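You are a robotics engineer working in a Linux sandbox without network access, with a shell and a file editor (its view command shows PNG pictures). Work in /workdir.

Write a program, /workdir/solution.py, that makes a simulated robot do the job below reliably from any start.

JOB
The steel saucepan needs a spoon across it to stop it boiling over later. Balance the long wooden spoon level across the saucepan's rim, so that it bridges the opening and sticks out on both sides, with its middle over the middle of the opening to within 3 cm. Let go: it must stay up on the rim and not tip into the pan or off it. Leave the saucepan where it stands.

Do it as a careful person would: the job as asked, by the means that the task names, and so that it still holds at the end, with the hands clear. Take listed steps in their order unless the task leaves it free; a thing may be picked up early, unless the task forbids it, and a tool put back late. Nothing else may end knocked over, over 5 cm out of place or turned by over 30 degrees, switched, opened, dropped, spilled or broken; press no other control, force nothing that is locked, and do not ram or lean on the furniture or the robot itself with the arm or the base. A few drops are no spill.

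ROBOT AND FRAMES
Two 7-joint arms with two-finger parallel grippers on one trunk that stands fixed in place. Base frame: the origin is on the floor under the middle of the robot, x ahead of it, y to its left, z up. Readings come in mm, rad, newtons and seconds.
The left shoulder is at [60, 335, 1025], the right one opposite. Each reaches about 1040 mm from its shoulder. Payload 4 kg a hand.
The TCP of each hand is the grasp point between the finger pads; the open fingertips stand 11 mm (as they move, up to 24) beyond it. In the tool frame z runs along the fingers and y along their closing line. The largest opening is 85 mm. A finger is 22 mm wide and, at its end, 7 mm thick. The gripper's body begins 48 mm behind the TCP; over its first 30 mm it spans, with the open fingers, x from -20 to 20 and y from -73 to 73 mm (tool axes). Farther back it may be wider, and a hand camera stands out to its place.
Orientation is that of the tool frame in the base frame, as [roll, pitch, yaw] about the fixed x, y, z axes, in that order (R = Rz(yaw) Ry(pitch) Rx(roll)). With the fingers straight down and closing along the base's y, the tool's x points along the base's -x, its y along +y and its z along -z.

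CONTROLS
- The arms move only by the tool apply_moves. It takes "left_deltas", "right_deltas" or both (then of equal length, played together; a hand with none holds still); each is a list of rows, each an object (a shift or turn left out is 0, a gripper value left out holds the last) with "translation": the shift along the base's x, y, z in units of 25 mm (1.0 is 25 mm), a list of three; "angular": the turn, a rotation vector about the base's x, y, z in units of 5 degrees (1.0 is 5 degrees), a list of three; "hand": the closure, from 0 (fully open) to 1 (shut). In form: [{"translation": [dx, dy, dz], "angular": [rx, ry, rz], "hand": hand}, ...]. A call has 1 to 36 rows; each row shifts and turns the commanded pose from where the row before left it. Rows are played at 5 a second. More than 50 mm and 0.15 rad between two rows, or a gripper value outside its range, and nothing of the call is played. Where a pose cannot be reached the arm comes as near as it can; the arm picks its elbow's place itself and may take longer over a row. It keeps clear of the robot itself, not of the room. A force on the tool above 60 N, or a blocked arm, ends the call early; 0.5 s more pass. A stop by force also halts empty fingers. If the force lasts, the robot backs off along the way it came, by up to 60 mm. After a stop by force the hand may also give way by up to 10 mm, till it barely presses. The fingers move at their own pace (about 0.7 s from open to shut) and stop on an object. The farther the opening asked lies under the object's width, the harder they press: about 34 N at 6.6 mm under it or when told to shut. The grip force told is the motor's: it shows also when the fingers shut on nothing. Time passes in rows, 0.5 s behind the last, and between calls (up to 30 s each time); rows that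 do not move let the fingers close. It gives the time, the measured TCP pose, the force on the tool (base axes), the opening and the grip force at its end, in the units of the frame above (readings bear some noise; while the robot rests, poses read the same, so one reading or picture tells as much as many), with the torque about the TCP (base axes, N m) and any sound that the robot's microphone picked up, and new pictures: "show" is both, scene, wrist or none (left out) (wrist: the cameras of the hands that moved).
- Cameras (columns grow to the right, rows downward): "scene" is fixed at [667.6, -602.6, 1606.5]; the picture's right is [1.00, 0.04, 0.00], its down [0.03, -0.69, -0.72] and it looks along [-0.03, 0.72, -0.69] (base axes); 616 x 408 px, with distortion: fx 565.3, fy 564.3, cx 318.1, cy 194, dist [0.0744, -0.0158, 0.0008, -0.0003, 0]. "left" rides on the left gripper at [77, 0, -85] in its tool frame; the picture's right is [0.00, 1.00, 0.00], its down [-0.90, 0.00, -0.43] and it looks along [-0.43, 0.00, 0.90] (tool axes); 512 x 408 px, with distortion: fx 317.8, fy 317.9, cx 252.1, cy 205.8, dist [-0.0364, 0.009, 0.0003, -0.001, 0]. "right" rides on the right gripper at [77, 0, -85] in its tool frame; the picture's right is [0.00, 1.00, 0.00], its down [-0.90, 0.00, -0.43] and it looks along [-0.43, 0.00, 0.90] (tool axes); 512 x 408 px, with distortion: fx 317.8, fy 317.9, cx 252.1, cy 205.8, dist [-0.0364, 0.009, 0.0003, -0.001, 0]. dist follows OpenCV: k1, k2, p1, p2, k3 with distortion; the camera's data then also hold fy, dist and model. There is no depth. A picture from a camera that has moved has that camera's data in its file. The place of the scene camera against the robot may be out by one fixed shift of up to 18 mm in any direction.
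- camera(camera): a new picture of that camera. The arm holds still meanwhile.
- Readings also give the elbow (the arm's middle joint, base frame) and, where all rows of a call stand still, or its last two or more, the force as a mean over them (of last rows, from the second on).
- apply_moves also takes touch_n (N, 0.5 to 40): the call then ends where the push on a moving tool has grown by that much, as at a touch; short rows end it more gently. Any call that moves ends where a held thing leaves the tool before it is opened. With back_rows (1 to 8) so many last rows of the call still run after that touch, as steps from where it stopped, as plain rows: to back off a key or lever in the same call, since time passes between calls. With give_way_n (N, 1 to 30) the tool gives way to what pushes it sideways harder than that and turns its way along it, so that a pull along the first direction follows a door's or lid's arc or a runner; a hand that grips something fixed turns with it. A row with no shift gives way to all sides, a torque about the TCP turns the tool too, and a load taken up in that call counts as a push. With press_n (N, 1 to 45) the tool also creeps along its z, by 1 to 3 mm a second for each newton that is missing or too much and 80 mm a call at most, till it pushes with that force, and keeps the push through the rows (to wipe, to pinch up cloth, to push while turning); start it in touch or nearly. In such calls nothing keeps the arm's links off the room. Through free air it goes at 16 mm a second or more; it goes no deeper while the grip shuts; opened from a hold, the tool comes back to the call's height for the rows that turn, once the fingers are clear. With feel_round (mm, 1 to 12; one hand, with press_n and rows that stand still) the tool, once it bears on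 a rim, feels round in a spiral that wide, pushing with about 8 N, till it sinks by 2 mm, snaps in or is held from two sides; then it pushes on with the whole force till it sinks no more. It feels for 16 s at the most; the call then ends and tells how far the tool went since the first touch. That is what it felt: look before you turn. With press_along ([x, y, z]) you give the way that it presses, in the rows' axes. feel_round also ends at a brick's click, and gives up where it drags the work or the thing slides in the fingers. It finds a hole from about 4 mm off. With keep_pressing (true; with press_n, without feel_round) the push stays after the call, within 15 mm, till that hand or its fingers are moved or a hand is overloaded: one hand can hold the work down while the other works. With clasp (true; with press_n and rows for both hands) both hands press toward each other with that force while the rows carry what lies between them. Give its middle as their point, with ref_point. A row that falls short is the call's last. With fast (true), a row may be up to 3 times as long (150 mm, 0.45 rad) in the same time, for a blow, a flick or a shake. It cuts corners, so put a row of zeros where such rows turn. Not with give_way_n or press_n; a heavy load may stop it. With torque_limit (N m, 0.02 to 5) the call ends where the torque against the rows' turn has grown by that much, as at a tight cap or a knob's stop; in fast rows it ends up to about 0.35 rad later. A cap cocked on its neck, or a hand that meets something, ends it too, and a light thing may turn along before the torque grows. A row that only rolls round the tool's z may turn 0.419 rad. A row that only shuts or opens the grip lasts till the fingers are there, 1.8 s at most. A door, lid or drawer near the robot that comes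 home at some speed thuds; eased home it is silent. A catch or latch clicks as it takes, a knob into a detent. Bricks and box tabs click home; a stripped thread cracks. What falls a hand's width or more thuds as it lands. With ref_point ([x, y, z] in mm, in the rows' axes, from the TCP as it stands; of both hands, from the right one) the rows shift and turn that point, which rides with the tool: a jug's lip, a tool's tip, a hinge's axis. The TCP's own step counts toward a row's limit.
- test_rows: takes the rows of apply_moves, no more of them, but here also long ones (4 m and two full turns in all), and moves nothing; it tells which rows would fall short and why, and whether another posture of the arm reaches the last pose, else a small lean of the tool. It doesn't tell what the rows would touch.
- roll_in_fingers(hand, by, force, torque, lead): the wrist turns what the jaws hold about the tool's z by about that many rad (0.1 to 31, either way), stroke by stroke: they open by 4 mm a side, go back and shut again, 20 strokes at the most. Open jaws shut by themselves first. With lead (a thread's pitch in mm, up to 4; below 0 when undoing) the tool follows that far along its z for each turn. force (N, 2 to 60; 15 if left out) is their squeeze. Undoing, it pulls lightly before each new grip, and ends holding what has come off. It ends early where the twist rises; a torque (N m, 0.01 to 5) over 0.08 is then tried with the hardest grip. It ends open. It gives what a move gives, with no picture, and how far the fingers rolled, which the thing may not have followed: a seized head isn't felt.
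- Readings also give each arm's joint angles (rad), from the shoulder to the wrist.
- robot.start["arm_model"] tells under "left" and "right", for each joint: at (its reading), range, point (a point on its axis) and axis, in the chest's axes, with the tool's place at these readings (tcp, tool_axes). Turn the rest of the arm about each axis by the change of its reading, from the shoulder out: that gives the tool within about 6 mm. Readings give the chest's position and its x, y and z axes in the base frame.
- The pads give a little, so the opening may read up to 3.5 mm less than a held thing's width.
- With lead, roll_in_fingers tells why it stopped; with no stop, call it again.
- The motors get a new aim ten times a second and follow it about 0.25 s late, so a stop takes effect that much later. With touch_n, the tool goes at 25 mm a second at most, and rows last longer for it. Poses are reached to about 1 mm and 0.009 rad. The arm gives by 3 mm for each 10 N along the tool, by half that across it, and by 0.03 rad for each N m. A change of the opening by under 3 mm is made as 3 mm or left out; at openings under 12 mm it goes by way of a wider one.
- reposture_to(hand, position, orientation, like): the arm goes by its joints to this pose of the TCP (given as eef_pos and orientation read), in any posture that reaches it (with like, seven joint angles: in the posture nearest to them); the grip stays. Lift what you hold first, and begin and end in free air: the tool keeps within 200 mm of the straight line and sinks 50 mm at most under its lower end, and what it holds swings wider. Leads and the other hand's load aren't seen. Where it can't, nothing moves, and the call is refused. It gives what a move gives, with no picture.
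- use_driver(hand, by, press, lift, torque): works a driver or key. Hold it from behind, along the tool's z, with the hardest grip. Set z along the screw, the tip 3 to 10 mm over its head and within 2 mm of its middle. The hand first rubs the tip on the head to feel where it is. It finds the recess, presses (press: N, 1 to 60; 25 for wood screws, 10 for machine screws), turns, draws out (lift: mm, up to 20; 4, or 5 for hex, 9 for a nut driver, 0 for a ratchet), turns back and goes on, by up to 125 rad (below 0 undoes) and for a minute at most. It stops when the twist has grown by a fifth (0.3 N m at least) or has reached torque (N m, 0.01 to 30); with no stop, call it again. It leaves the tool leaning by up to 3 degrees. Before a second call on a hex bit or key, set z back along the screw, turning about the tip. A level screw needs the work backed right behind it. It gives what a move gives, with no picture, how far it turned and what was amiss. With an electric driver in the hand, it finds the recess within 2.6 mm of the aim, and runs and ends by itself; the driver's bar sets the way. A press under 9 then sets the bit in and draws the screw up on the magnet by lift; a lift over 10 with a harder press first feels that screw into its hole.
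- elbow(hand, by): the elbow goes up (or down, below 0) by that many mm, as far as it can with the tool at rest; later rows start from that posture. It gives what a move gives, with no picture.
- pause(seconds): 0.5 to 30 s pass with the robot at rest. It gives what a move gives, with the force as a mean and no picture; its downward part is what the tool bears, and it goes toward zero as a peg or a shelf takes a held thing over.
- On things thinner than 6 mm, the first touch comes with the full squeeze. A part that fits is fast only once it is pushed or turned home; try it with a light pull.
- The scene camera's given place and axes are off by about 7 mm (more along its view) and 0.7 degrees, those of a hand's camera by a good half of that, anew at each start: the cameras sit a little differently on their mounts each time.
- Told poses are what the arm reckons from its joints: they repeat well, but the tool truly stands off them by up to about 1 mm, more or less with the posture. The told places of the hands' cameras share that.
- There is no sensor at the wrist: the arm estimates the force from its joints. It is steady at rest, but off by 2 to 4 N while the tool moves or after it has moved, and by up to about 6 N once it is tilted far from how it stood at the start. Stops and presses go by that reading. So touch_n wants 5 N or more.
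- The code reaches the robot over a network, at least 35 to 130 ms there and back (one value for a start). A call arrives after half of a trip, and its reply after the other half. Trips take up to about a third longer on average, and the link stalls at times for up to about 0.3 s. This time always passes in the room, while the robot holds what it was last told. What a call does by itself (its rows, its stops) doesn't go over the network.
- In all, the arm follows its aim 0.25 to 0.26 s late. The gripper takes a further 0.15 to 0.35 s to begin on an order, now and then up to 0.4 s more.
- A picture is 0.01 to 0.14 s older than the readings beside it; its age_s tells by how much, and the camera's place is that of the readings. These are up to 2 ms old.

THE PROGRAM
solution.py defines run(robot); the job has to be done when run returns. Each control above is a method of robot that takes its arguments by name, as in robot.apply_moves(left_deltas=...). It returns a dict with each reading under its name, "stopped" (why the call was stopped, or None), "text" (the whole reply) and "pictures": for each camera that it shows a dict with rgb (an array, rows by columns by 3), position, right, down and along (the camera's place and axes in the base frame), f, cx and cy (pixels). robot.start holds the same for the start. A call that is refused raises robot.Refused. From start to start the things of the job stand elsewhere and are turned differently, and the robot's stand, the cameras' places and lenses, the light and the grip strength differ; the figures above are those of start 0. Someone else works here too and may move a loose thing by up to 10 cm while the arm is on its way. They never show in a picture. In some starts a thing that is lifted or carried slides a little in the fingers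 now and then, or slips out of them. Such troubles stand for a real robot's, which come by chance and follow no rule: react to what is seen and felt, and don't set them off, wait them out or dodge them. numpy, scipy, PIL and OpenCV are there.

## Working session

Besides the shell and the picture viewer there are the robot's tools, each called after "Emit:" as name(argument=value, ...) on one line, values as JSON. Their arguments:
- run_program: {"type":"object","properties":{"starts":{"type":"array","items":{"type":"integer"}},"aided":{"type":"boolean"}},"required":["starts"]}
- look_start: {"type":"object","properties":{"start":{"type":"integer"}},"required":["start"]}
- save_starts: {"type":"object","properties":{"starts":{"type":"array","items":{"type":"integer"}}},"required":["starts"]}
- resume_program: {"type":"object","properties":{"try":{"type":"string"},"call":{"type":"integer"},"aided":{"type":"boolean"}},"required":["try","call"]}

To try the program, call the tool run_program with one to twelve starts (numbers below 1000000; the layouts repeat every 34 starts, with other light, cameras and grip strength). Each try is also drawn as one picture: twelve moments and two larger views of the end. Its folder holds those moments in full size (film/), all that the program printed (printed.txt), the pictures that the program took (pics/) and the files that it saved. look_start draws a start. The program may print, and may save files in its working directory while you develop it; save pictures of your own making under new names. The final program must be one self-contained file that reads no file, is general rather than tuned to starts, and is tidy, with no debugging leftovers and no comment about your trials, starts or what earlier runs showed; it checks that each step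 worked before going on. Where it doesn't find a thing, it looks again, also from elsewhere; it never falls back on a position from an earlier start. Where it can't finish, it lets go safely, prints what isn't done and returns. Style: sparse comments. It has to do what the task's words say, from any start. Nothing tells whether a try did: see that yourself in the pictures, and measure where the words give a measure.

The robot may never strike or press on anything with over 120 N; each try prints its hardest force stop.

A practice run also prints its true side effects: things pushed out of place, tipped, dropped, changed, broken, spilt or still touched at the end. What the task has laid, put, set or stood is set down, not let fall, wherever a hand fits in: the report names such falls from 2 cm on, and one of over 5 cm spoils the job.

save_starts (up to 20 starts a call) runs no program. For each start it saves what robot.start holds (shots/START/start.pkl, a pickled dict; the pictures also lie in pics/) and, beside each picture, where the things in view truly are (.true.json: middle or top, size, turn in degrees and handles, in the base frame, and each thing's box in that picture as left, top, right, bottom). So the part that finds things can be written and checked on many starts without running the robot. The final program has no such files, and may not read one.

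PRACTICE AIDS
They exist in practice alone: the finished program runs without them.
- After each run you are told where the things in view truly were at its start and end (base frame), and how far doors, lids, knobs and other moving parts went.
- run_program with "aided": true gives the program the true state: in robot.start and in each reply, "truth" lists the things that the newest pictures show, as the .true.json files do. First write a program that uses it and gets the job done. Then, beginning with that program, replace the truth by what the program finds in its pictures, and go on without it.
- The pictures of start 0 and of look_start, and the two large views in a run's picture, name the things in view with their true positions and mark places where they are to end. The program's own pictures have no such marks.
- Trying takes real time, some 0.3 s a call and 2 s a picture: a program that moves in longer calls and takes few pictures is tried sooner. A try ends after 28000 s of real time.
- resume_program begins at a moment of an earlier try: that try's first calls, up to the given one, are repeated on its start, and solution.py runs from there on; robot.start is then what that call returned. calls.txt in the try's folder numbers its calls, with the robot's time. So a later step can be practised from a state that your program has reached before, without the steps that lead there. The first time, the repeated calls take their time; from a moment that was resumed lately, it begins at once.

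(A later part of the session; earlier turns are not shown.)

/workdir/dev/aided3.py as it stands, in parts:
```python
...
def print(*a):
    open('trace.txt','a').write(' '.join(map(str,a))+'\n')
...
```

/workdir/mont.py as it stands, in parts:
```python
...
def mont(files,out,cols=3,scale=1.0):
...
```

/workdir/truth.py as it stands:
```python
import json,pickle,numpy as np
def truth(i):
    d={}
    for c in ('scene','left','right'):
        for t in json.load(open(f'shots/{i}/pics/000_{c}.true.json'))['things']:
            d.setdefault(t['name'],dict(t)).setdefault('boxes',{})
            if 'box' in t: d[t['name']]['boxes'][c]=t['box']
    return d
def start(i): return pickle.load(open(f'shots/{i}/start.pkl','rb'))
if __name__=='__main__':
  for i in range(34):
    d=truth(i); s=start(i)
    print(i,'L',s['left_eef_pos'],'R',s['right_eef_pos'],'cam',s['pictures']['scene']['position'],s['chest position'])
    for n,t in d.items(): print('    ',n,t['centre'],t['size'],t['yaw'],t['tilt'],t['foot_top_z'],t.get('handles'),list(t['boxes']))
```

```bash
cd /workdir; tail -n 20 runs/007*/res.txt
```

```text
==> runs/007_start13/res.txt <==
45 20 1 z938.2 F1.8 gf26.0 (17.4 w10.6 t4)(17.0 w10.6 t4)(17.8 w10.6 t4)(17.7 w10.6 t4)(18.0 w10.6 t4)(17.1 w10.6 t4)
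45 20 0 z938.2 F4.7 gf26.0 (17.0 w11.0 t1)(17.1 w11.0 t1)(17.4 w11.0 t1)(17.5 w11.0 t1)(16.8 w11.0 t1)(17.0 w11.0 t1)
20 20 1 z939.4 F1.0 gf26.2 (19.1 w11.0 t3)(19.3 w11.0 t3)(19.4 w11.0 t3)(19.2 w11.0 t3)(19.1 w11.0 t3)(19.2 w11.0 t3)
45 -40 1 z938.3 F0.3 gf26.2 (17.1 w12.2 t2)(17.9 w12.2 t2)(17.8 w12.2 t2)(17.7 w12.2 t2)(17.7 w12.2 t2)(17.3 w12.2 t2)
35 20 1 z939.2 F0.7 gf25.7 (18.5 w10.6 t5)(18.9 w10.6 t5)(18.9 w10.6 t5)(18.8 w10.6 t6)(18.6 w10.6 t5)(18.8 w10.6 t5)
45 20 2.5 z938.0 F-0.1 gf25.5 (18.2 w11.0 t1)(18.6 w11.0 t1)(18.1 w11.0 t1)(18.7 w11.0 t1)(18.3 w11.0 t1)(18.0 w11.0 t2)
20 20 2.5 z939.5 F-0.1 gf26.2 (20.0 w11.0 t2)(20.1 w11.0 t2)(19.7 w11.0 t2)(19.4 w11.0 t2)(19.3 w11.0 t2)(19.4 w11.0 t2)
45 20 -1 z938.1 F6.9 gf25.6 (17.1 w11.0 t2)(16.6 w11.0 t2)(17.8 w11.0 t2)(17.0 w11.0 t2)(17.6 w11.0 t2)(17.5 w11.0 t2)
20 -40 0 z939.7 F2.6 gf26.0 (18.6 w11.8 t3)(19.2 w11.8 t4)(19.2 w11.8 t3)(19.5 w11.8 t3)(19.1 w11.8 t3)(18.6 w11.8 t4)

==> runs/007_start14/res.txt <==
45 20 1 z937.8 F1.6 gf34.4 (17.3 w11.2 t2)(17.0 w11.2 t2)(16.8 w11.2 t3)(16.9 w11.2 t2)(17.2 w11.2 t3)(17.0 w11.2 t3)
45 20 0 z937.9 F4.4 gf35.0 (17.0 w11.2 t1)(16.8 w11.2 t1)(17.3 w11.2 t1)(17.6 w11.2 t1)(17.7 w11.2 t1)(17.4 w11.2 t1)
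20 20 1 z939.1 F0.5 gf35.6 (18.7 w11.2 t1)(18.6 w11.2 t1)(19.3 w11.2 t1)(19.0 w11.2 t1)(19.1 w11.2 t1)(18.5 w11.2 t1)
45 -40 1 z938.0 F2.1 gf34.7 (17.2 w11.9 t1)(17.5 w11.9 t1)(17.5 w11.9 t1)(17.6 w11.9 t1)(17.1 w11.9 t1)(17.3 w11.9 t1)
35 20 1 z939.3 F2.1 gf34.6 (18.1 w11.2 t1)(18.0 w11.2 t1)(18.7 w11.2 t1)(19.1 w11.2 t1)(18.3 w11.2 t1)(18.9 w11.2 t1)
45 20 2.5 z937.9 F-0.8 gf34.5 (19.2 w11.2 t2)(19.3 w11.2 t2)(19.8 w11.2 t2)(19.7 w11.2 t2)(19.1 w11.2 t2)(19.8 w11.2 t2)
20 20 2.5 z939.0 F0.4 gf34.6 (19.7 w11.2 t1)(19.8 w11.2 t2)(19.4 w11.2 t2)(19.8 w11.2 t2)(19.7 w11.2 t1)(19.7 w11.2 t2)
45 20 -1 z937.9 F12.7 gf34.7 (17.0 w11.2 t1)(17.3 w11.2 t2)(16.9 w11.2 t2)(16.9 w11.2 t2)(16.9 w11.2 t2)(16.7 w11.2 t2)
20 -40 0 z939.1 F2.0 gf34.5 (18.5 w11.9 t1)(18.4 w11.9 t1)(19.1 w11.9 t1)(18.1 w11.9 t1)(18.8 w11.9 t1)(19.0 w11.9 t1)

==> runs/007_start19/res.txt <==
45 20 1 z938.1 F0.5 gf33.9 (17.4 w11.3 t1)(17.2 w11.3 t1)(17.6 w11.3 t1)(17.6 w11.3 t2)(17.2 w11.3 t1)(17.9 w11.3 t1)
45 20 0 z938.2 F2.7 gf33.8 (17.0 w11.3 t1)(17.2 w11.3 t1)(17.5 w11.3 t1)(17.4 w11.3 t1)(17.6 w11.3 t1)(17.7 w11.3 t1)
20 20 1 z939.4 F-1.1 gf34.2 (18.9 w11.3 t1)(18.3 w11.3 t1)(19.0 w11.3 t1)(19.1 w11.3 t1)(18.5 w11.3 t1)(18.5 w11.3 t1)
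45 -40 1 z938.1 F-0.3 gf33.3 (17.5 w12.0 t1)(17.7 w12.0 t1)(17.3 w12.0 t1)(17.1 w12.0 t1)(17.5 w12.0 t1)(17.9 w12.0 t1)
35 20 1 z939.3 F-1.1 gf33.3 (19.4 w11.3 t1)(20.0 w11.3 t1)(20.0 w10.8 t4)(20.0 w10.8 t4)(20.2 w10.8 t4)(20.3 w10.8 t4)
45 20 2.5 z938.3 F-0.4 gf34.0 (19.4 w11.3 t3)(21.7 w10.8 t6)(113.9 w0.0 t3)(131.5 w0.0 t13)(130.9 w0.0 t13)
20 20 2.5 z939.4 F-1.4 gf33.6 (19.7 w11.3 t12)(20.1 w11.3 t12)(20.0 w11.3 t12)(20.1 w11.3 t12)(19.3 w11.3 t12)(20.2 w11.3 t12)
45 20 -1 z937.8 F5.4 gf33.5 (16.7 w11.3 t11)(17.7 w10.8 t7)(18.0 w10.8 t8)(17.9 w10.8 t8)(17.7 w10.8 t8)(18.6 w10.8 t8)
20 -40 0 z939.3 F1.6 gf33.0 (18.5 w12.0 t13)(19.1 w12.0 t13)(127.1 w0.0 t0)(132.3 w0.0 t0)(132.2 w0.0 t0)

==> runs/007_start9/res.txt <==
45 20 1 z938.7 F0.9 gf23.5 (16.5 w11.2 t1)(17.6 w10.9 t4)(18.3 w10.9 t4)(17.6 w10.9 t4)(17.3 w10.9 t4)(17.1 w10.9 t4)
45 20 0 z938.5 F3.5 gf24.1 (16.7 w11.2 t1)(16.8 w11.2 t2)(16.5 w11.2 t2)(17.1 w11.2 t3)(17.3 w11.2 t3)(19.3 w10.9 t6)
20 20 1 z939.7 F1.5 gf23.9 (18.0 w11.2 t1)(18.6 w11.2 t2)(17.6 w11.2 t2)(18.3 w11.2 t2)(18.1 w11.2 t1)(18.2 w10.9 t3)
45 -40 1 z938.6 F2.2 gf23.5 (16.8 w11.9 t1)(16.9 w11.9 t2)(16.3 w11.9 t1)(16.7 w11.9 t1)(17.1 w11.9 t2)(16.9 w11.9 t2)
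35 20 1 z939.6 F1.7 gf23.7 (17.9 w11.2 t2)(18.0 w11.2 t1)(132.2 w0.0 t18)(133.4 w0.0 t13)(131.1 w0.0 t13)
45 20 2.5 z938.6 F0.8 gf24.2 (19.5 w11.2 t12)(19.3 w11.2 t11)(19.3 w11.2 t12)(19.8 w11.2 t11)(20.8 w10.9 t8)(20.7 w10.9 t8)
20 20 2.5 z940.0 F2.2 gf24.2 (20.8 w11.2 t1)(21.0 w11.2 t2)(21.6 w10.9 t5)(22.0 w10.9 t5)(22.1 w10.9 t5)(21.4 w10.9 t5)
45 20 -1 z938.6 F6.5 gf23.6 (17.5 w11.2 t1)(17.3 w11.2 t2)(17.9 w11.2 t2)(17.9 w11.2 t2)(17.9 w11.2 t1)(17.7 w11.2 t1)
20 -40 0 z939.7 F4.9 gf23.8 (19.0 w11.9 t0)(19.8 w11.9 t1)(19.0 w11.9 t1)(19.7 w11.9 t1)(19.9 w11.9 t1)(20.1 w11.6 t4)
```

```bash
cd /workdir; cat > dev/data.py <<'E'
import json,glob,os,cv2,numpy as np
def pic(path):
    d=json.load(open(path[:-4]+'.json'))
    for k in ('position','right','down','along','dist'): d[k]=np.array(d[k],float)
    d['rgb']=cv2.imread(path)[:,:,::-1].copy(); d['path']=path; d['name']=path[:-4].split('_')[-1]
    return d
def frames(run):
    """(tag, pics, truth, log entry) for each call with pictures"""
    L=[e for e in json.load(open(run+'/log.json')) if e['pics']]
    nums=sorted({os.path.basename(p)[:3] for p in glob.glob(run+'/pics/*.png')})
    T={}
    assert len(L)==len(nums),(run,len(L),len(nums))
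    for e,n in zip(L,nums):
        T=dict(T); T.update({t['name']:t for t in e['truth'] or []})
        yield e['tag'],{c:pic(f'{run}/pics/{n}_{c}.png') for c in e['pics']},T,e
def project(p,P):
    R=np.stack([p['right'],p['down'],p['along']]); q=(np.asarray(P,float)-p['position'])@R.T
    x,y=q[...,0]/q[...,2],q[...,1]/q[...,2]; r=x*x+y*y; k1,k2,p1,p2,k3=p['dist']
    g=1+k1*r+k2*r*r+k3*r**3
    return np.stack([p['cx']+p['f']*(x*g+2*p1*x*y+p2*(r+2*x*x)),p['cy']+p['fy']*(y*g+p1*(r+2*y*y)+2*p2*x*y)],-1)
def ortho(p,c,yaw,z,L,W,res):
    s,t=np.meshgrid(np.arange(-L,L,res),np.arange(W,-W,-res))
    P=np.stack([c[0]+s*np.cos(yaw)-t*np.sin(yaw),c[1]+s*np.sin(yaw)+t*np.cos(yaw),0*s+z],-1)
    uv=project(p,P).astype(np.float32)
    return cv2.remap(p['rgb'],uv[...,0],uv[...,1],cv2.INTER_CUBIC)
def pan_centre(T):
    p=T['saucepan']; y=np.radians(p['yaw']); return np.array(p['centre'][:2])-83*np.array([np.cos(y),np.sin(y)]),y
E
cat > dev/shape.py <<'E'
import sys; sys.path[:0]=['/workdir','/workdir/dev']
from data import *; from mont import mont
ims=[];pans=[]
for run in ['runs/004_start0','runs/004_start5','runs/005_start6','runs/005_start8','runs/005_start10','runs/005_start12']:
    for tag,P,T,e in frames(run):
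        sp=T['wooden spoon']
        h=[k for k in P if k!='scene']
        if tag=='hover0' and 'scene' in P:
            im=ortho(P[h[0]],sp['centre'],np.radians(sp['yaw']),923,170,35,0.25)[:,:,::-1].copy()
            for s in range(-160,170,10): cv2.line(im,(int((s+170)*4),0),(int((s+170)*4),14 if s%50==0 else 6),(255,0,0),1)
            for t in range(-30,31,10): cv2.line(im,(0,int((t+35)*4)),(10,int((t+35)*4)),(255,0,0),1)
            if len(ims)<4: ims.append(im)
        if tag=='over' and 'scene' in P:
            c,y=pan_centre(T)
            im=ortho(P[h[0]],c,0,1006.5,110,110,0.4)[:,:,::-1].copy()
            for a in range(0,360,15):
                for r in (83,89): cv2.circle(im,(int((110+r*np.cos(np.radians(a)))/.4),int((110+r*np.sin(np.radians(a)))/.4)),1,(0,0,255),-1)
            pans.append(im)
mont(ims,'mine/a.png',1); mont(pans,'mine/b.png',3)
E
python dev/shape.py
```

```text
(no output)
```

View /workdir/mine/a.png

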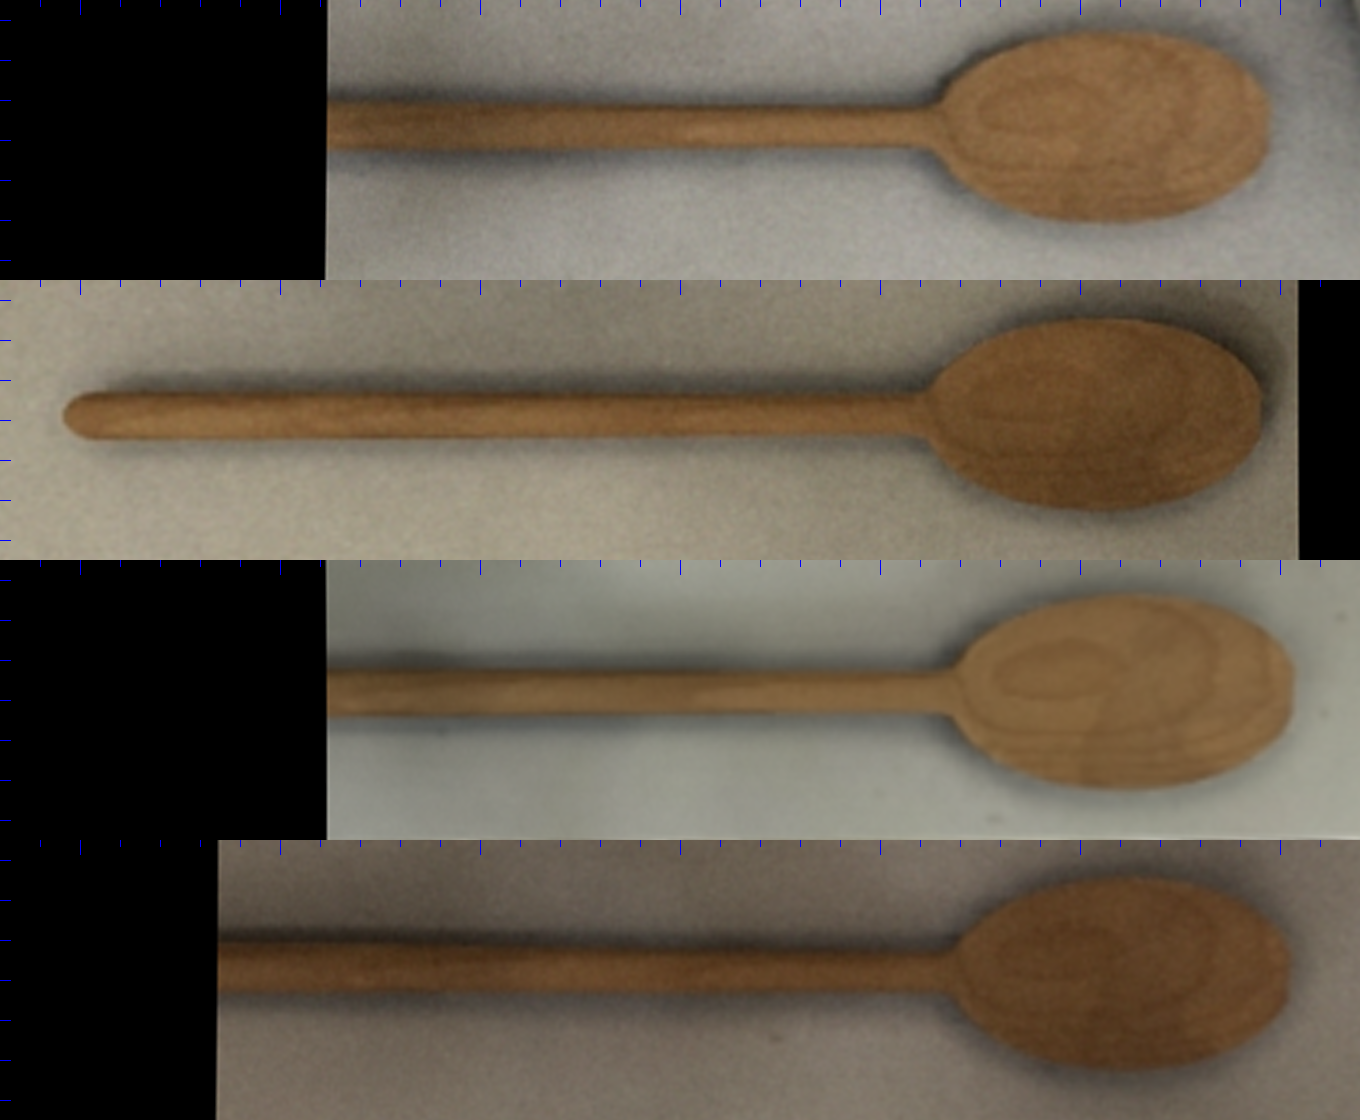

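View /workdir/mine/b.png

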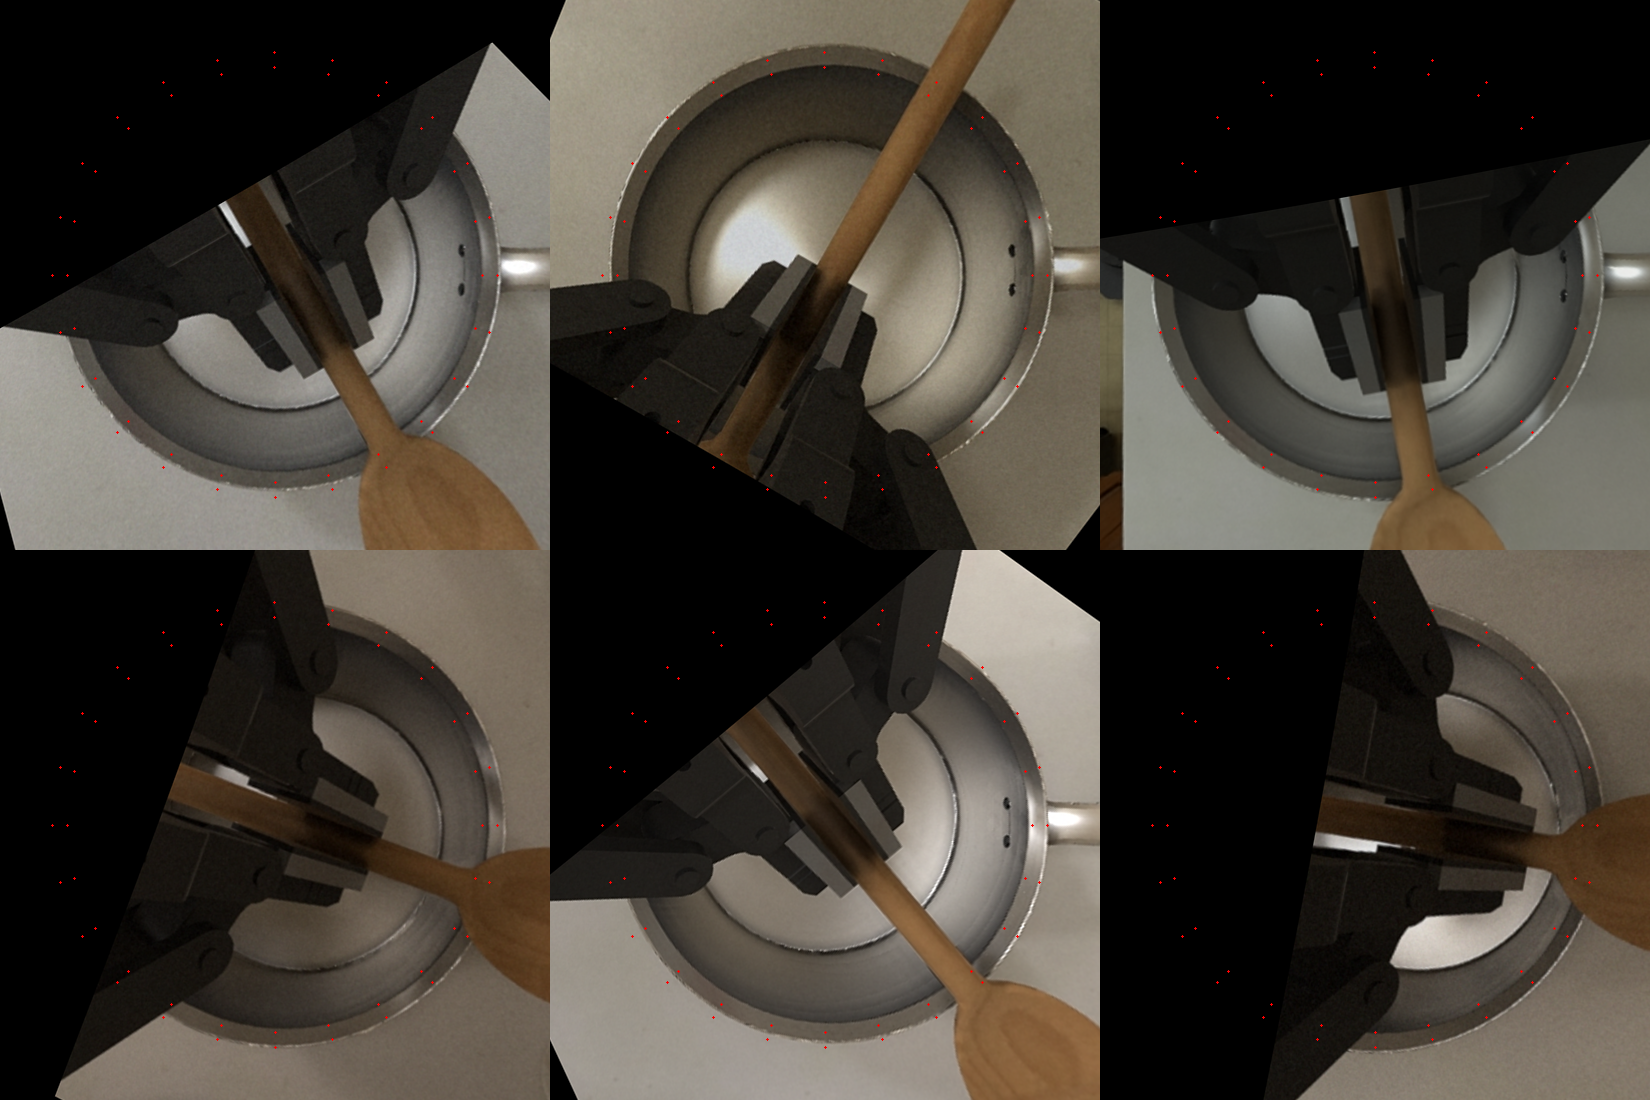

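```bash
cd /workdir; cat > dev/col.py <<'E'
import sys; sys.path[:0]=['/workdir','/workdir/dev']
from data import *; from mont import mont
import pickle
from truth import truth,start
def chroma(rgb):
    f=np.log(cv2.GaussianBlur(rgb.astype(np.float32),(0,0),0.8)+8)
    a=f[...,0]-f[...,1]; b=f[...,1]-f[...,2]; l=f.mean(2)
    m=(l>np.percentile(l,45))&(np.abs(a)<0.25)&(np.abs(b)<0.28)
    return a,b,l,np.median(a[m]),np.median(b[m]),np.median(l[m])
rows=[]
def one(p,sp,name):
    a,b,l,a0,b0,l0=chroma(p['rgb'])
    y=np.radians(sp['yaw']); u=np.array([np.cos(y),np.sin(y),0]); c=np.array(sp['centre'])
    uv=project(p,c+np.arange(95,125,3)[:,None]*u).round().astype(int)
    if (uv<0).any() or (uv>=[a.shape[1],a.shape[0]]).any(): return
    g=lambda m:np.median(m[uv[:,1],uv[:,0]])
    rows.append((a0,b0,l0,g(a)-a0,g(b)-b0,g(l)-l0,name))
for run in sorted(glob.glob('runs/00[45]*')):
    for tag,P,T,e in frames(run):
        if tag in('survey','hover0','hover1','touch','lift1','end0'):
            for k,p in P.items():
                if k!='scene': one(p,T['wooden spoon'],p['path'])
R=np.array([r[:6] for r in rows]); print(len(R)); np.set_printoptions(precision=2,suppress=True)
for q in (0,5,10,25,50,75,95,100): print(q,np.percentile(R,q,axis=0))
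ims=[]
for f in ['runs/005_start8/pics/001_left.png','runs/005_start6/pics/001_right.png','runs/005_start12/pics/001_right.png','runs/005_start9/pics/001_left.png']:
    p=pic(f); a,b,l,a0,b0,l0=chroma(p['rgb'])
    ims+=[p['rgb'][:,:,::-1]]+[cv2.applyColorMap(np.clip(x,0,255).astype(np.uint8),cv2.COLORMAP_TURBO) for x in ((a-a0+.1)*400,(b-b0+.1)*255)]
mont(ims,'mine/a.png',3,0.9)
E
python dev/col.py
```

```text
124
0 [-0.01  0.04  4.57  0.02  0.01 -1.35]
5 [-0.    0.05  4.66  0.24  0.3  -0.65]
10 [ 0.    0.06  4.73  0.24  0.32 -0.58]
25 [ 0.02  0.07  4.83  0.25  0.33 -0.47]
50 [ 0.04  0.1   4.93  0.25  0.35 -0.4 ]
75 [ 0.09  0.12  5.02  0.26  0.36 -0.34]
95 [ 0.1   0.16  5.1   0.27  0.37 -0.28]
100 [ 0.11  0.17  5.18  0.28  0.41 -0.18]
```

View /workdir/mine/a.png

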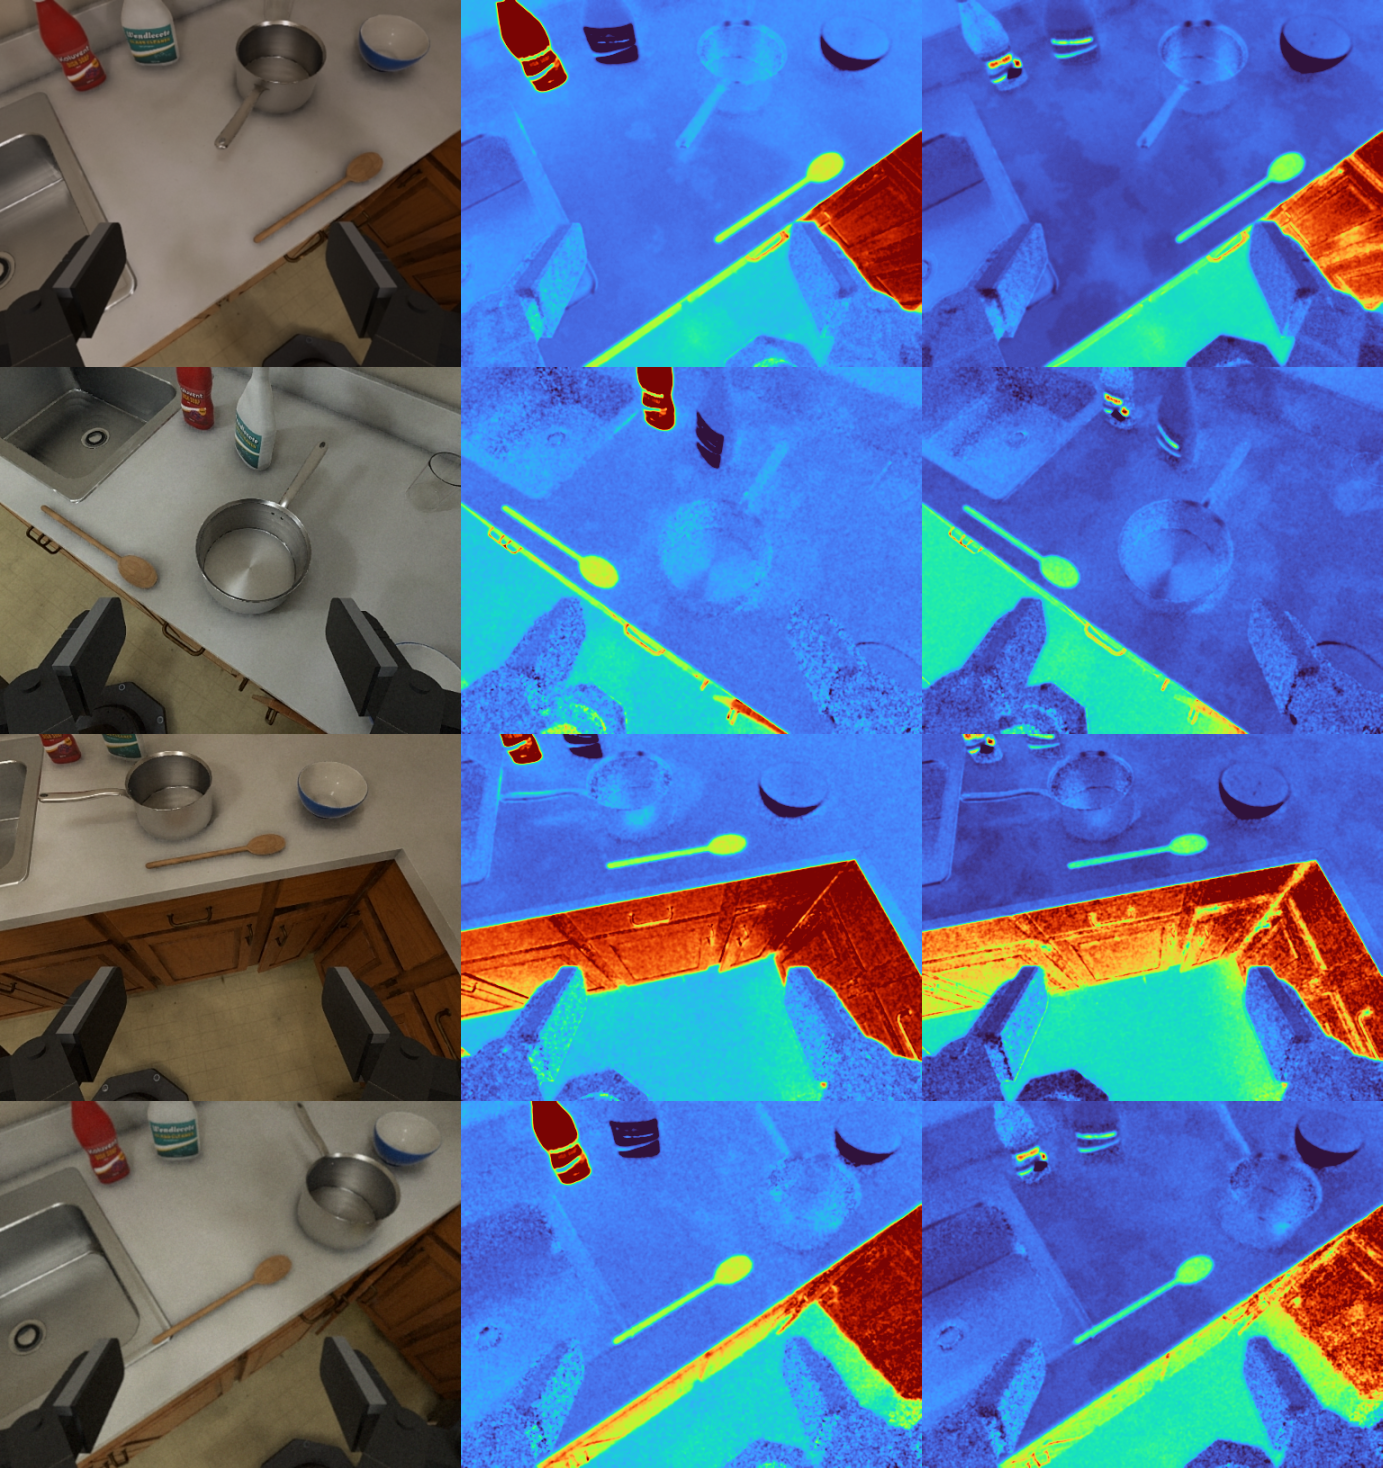

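```bash
cd /workdir && ls && ls dev runs mine && cat dev/aided1.py
```

```text
dev
mine
mont.py
pics
runs
sheet.py
shots
solution.py
start0
truth.py
dev:
aided1.py
aided2.py
aided3.py
col.py
data.py
plan0.py
shape.py

mine:
a.png
b.png
scene0.png
scene1.png
scene2.png
scene3.png

runs:
003_start0
004_start0
004_start15
004_start5
005_start1
005_start10
005_start12
005_start2
005_start22
005_start3
005_start4
005_start49
005_start6
005_start7
005_start8
005_start9
006_start1
006_start3
006_start9
007_start13
007_start14
007_start19
007_start9
import itertools, json
import numpy as np
from scipy.spatial.transform import Rotation as Rot

def print(*a):
    open('trace.txt','a').write(' '.join(map(str,a))+'\n')
SH={'left':np.array([60,335,1025.]),'right':np.array([60,-335,1025.])}
SIDE={'left':1,'right':-1}
rad=np.radians
def wrap(a): return (a+np.pi)%(2*np.pi)-np.pi
def att(yaw,pitch,roll=0):
    return Rot.from_euler('ZXY',[yaw,roll,-pitch]).as_matrix()@np.diag([1,-1,-1.])
def balls():
    b=[(0,0,-75,30),(0,0,-110,43),(-45,0,-100,28),(77,0,-95,28),(60,25,-150,28),(60,-25,-150,28)]
    b+=[(0,0,z,48) for z in (-160,-210,-260,-310)]
    for y,z,r in [(20,12,10),(23,-8,12),(38,-28,14),(46,-50,15),(53,-72,15)]: b+=[(0,y,z,r),(0,-y,z,r)]
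    return np.array(b,float)
B=balls()
def pan_dist(P,pc,hy):
    d=P[...,:2]-pc
    a=np.linalg.norm(d,axis=-1)-89; h=P[...,2]-1011
    body=np.where((a<0)&(h<0),np.maximum(a,h),np.hypot(np.maximum(a,0),np.maximum(h,0)))
    e=np.array([np.cos(hy),np.sin(hy)])
    t=np.clip(d@e,89,245)
    hd=np.sqrt(((d-t[...,None]*e)**2).sum(-1)+(P[...,2]-999)**2)-14
    return np.minimum(body,hd)
def tcp_for(pt,R):
    corner=np.array([-11*min(1,R[2,0]/0.4),0,23.5])
    t=pt-R@corner
    t[2]=pt[2]-6+11*abs(R[2,0])+23.5*abs(R[2,2])
    return t
def plan(c,yaw,pc,hy):
    u=np.array([np.cos(yaw),np.sin(yaw),0]); out=[]
    ps=np.radians(np.arange(-180,180,10))
    for arm,sense,s,th,sk in itertools.product(SH,(1,-1),(-55,-40,-20,0,20,40),(15,25,35,45),(0,-12,12,-24,24)):
        y=yaw+(sense<0)*np.pi+rad(sk)
        R=att(y,rad(th))
        tcp=tcp_for(c+s*u,R)
        cl=(pan_dist(tcp+B[:,:3]@R.T,pc,hy)-B[:,3]).min()
        if cl<8: continue
        az=np.arctan2(*(tcp-SH[arm])[1::-1]); az2=np.arctan2(*(pc-SH[arm][:2])[::-1])
        if abs(wrap(y-az))>rad(140): continue
        w=tcp-309.5*R[:,2]
        r1=np.linalg.norm(w-SH[arm]); r2=np.linalg.norm(w+[0,0,125]-SH[arm])
        u2=np.array([np.cos(yaw+rad(sk)),np.sin(yaw+rad(sk)),0])
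        rel=w-(c+s*u-s*u2); a=wrap(ps-yaw-rad(sk))
        W=np.stack([pc[0]+rel[0]*np.cos(a)-rel[1]*np.sin(a),pc[1]+rel[0]*np.sin(a)+rel[1]*np.cos(a),0*a+w[2]+125],1)
        r3=np.linalg.norm(W-SH[arm],axis=1)
        off=np.abs(np.sin(ps-hy))
        rr=np.maximum(r3,max(r1,r2))
        cost=np.maximum(rr-680,0)**2/100+abs(sk)/2+abs(th-35)/10+abs(s-15)/20+np.abs(a)*2+(sense<0)*3+np.maximum(25-cl,0)/4+np.where((off<0.55)|(rr>727),1e3,0)
        k=cost.argmin()
        out.append((round(cost[k],1),arm,sense,s,th,sk,a[k],round(cl),round(r1),round(r2),round(r3[k])))
    return min(out)

class A:
    def __init__(s,robot): s.r=robot; s.last=dict(robot.start); s.log=[]; s.T={}; s.note(robot.start,'start')
    def note(s,r,tag):
        for t in r.get('truth',[]): s.T[t['name']]=t
        s.log.append({'tag':tag,'time':r.get('time_s'),'truth':r.get('truth'),'pics':list(r.get('pictures') or {}),**{k:s.last[k] for k in s.last if k.startswith(('left_','right_'))}})
        json.dump(s.log,open('log.json','w'))
    def state(s,h):
        p=np.array(s.last[h+'_eef_pos']); R=Rot.from_euler('xyz',s.last[h+'_orientation']).as_matrix()
        y,ro,pi=Rot.from_matrix(R@np.diag([1,-1,-1.])).as_euler('ZXY')
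        j7=s.last[h+'_joint angles'][6]
        az=np.arctan2(*(p-SH[h])[1::-1]); guess=az-SIDE[h]*j7
        return np.r_[p,guess+wrap(y-guess),-pi,ro]
    def rows(s,h,q,n,hand):
        q0=s.state(h); out=[]; prev=q0
        for k in range(1,n+1):
            f=k/n
            if n>4: f=0.5*f+0.25*(1-np.cos(np.pi*f))
            c=q0+(q-q0)*f
            row={'translation':list((c[:3]-prev[:3])/25),'angular':list(np.degrees(Rot.from_matrix(att(*c[3:])@att(*prev[3:]).T).as_rotvec())/5)}
            if hand is not None: row['hand']=hand
            out.append(row); prev=c
        return out
    def go(s,tag,goals,hand=None,step=35,**kw):
        n=1; G={}
        for h,q in goals.items():
            q=np.array(q,float); az=np.arctan2(*(q[:3]-SH[h])[1::-1]); q[3]=az+wrap(q[3]-az); G[h]=q
            d=q-s.state(h)
            n=max(n,int(np.ceil(np.linalg.norm(d[:3])/step)),int(np.ceil(np.linalg.norm(d[3:])/0.105)))
        rows={h+'_deltas':s.rows(h,q,n,hand) for h,q in G.items()}
        for k in range(0,n,36):
            kk=dict(kw)
            if k+36<n: kk.pop('show',None)
            r=s.r.apply_moves(**{a:b[k:k+36] for a,b in rows.items()},**kk)
            s.last.update(r); s.note(r,tag)
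            if r['stopped']: break
        extra=[l for l in r['text'].split('\n') if not l.startswith(('left_','right_','chest','time','left joints','right joints'))]
        for h in G: print(tag,r['time_s'],h,np.round(G[h][:3]),'err',np.round(s.state(h)-G[h],2)[:3],'w',r[h+'_width'],'gf',r[h+'_grip_force'],'F',r[h+'_ft_force'],'j',r[h+'_joint angles'][3:],(r['stopped'] or '')[:70],[e[:120] for e in extra if not e.startswith('stopped')])
        if 'show' in kw: s.tell()
        return r
    def cam(s,tag,*names):
        for n in names:
            r=s.r.camera(camera=n); s.last.update(r); s.note(r,tag)
        s.tell()
    def tell(s):
        sp=s.T['wooden spoon']; pan=s.T['saucepan']
        print('      spoon',sp['centre'],sp['yaw'],sp['tilt'],sp['foot_top_z'],sp['handles'],'pan',pan['centre'],pan['yaw'])
    def things(s):
        sp=s.T['wooden spoon']; pan=s.T['saucepan']; hy=rad(pan['yaw'])
        c=np.array(sp['centre']); c[2]-=2
        return c,rad(sp['yaw']),np.array(pan['centre'][:2])-83*np.array([np.cos(hy),np.sin(hy)]),hy

def aim(C,T):
    d=np.array(T,float)-C; yaw=np.arctan2(d[1],d[0]); pitch=np.arctan2(np.hypot(d[0],d[1]),-d[2])+rad(25.5-8)
    return np.r_[np.array(C)-att(yaw,pitch)@[77,0,-85],yaw,pitch,0]

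def run(robot):
    a=A(robot)
    ym=(a.state('left')[1]+a.state('right')[1])/2
    look={h:aim([440,ym+SIDE[h]*230,1400],[700,ym+SIDE[h]*60,930]) for h in SH}
    a.go('survey',look,show='both')
    c,yaw,pc,hy=a.things()
    pl=plan(c,yaw,pc,hy); print(pl)
    h=pl[1]; o='left' if h=='right' else 'right'
    F=np.r_[(c[:2]+pc)/2,960]
    a.go('park',{o:aim([450,F[1]+SIDE[o]*480,1400],F)})
    for k in range(4):
        _,h2,sense,s,th,sk,turn=pl[:7]
        if h2!=h:
            a.go('park',{h:aim([450,F[1]+SIDE[h]*480,1400],F)}); h,o=o,h
        u=np.array([np.cos(yaw),np.sin(yaw),0]); y=yaw+(sense<0)*np.pi+rad(sk)
        R=att(y,rad(th)); g=np.r_[tcp_for(c+s*u,R),y,rad(th),0]
        up=np.array([0,0,1,0,0,0.])
        hov=g+125*up
        a.go('hover0',{h:hov+np.r_[-40*R[:,2],0,0,0]},hand=0.45,show='both'); a.cam('hover0',o)
        c2,yaw2,pc2,hy2=a.things()
        if np.linalg.norm(c2-c)<3 and np.linalg.norm(pc2-pc)<3:
            a.go('hover1',{h:g+45*up},show='wrist')
            c2,yaw2,pc2,hy2=a.things()
            if np.linalg.norm(c2-c)<3 and np.linalg.norm(pc2-pc)<3: break
            a.go('back',{h:hov})
        print('MOVED')
        c,yaw,pc,hy=c2,yaw2,pc2,hy2
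        pl=plan(c,yaw,pc,hy); print(pl)
    a.go('near',{h:g+10*up},hand=0.58)
    a.go('touch',{h:g-6*up},step=2,touch_n=6,show='wrist')
    q=a.state(h)
    a.go('close',{h:q+1.0*up})
    r=robot.apply_moves(**{h+'_deltas':[{'hand':x} for x in (0.63,0.68,0.73,0.78,0.83,0.88,1,1)]},show='wrist'); a.last.update(r); a.note(r,'closed'); a.tell()
    q=a.state(h)
    a.go('lift0',{h:q+20*up},step=10,show='wrist')
    a.go('lift1',{h:q+125*up},step=25,show='both'); a.cam('lift1',o)
    c2,yaw2,pc,hy=a.things()
    q=a.state(h); rel=q[:3]-c2
    rel=Rot.from_euler('z',turn).apply(rel)
    t=q.copy(); t[:2]=pc+rel[:2]; t[3]+=turn
    a.go('over',{h:t},step=25,show='both'); a.cam('over',o)
    c2,yaw2,pc,hy=a.things()
    if a.last[h+'_width']<5: print('LOST'); a.go('end',look,show='both'); return
    t[:2]+=pc-c2[:2]
    a.go('low',{h:t-15*up},step=10)
    a.go('rim',{h:t-50*up},step=2,touch_n=5,show='both'); a.cam('rim',o)
    q=a.state(h)
    a.go('open',{h:q},hand=0.6,show='wrist')
    a.go('away',{h:q+40*up+np.r_[-30*att(*q[3:])[:,2],0,0,0]},step=15,show='wrist')
    F=np.r_[pc,1000]
    a.go('end0',{h:aim([480,F[1]+SIDE[h]*200,1400],F)},hand=0,show='both'); a.cam('end0',o)
    robot.pause(seconds=3); a.cam('end1','scene')
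```

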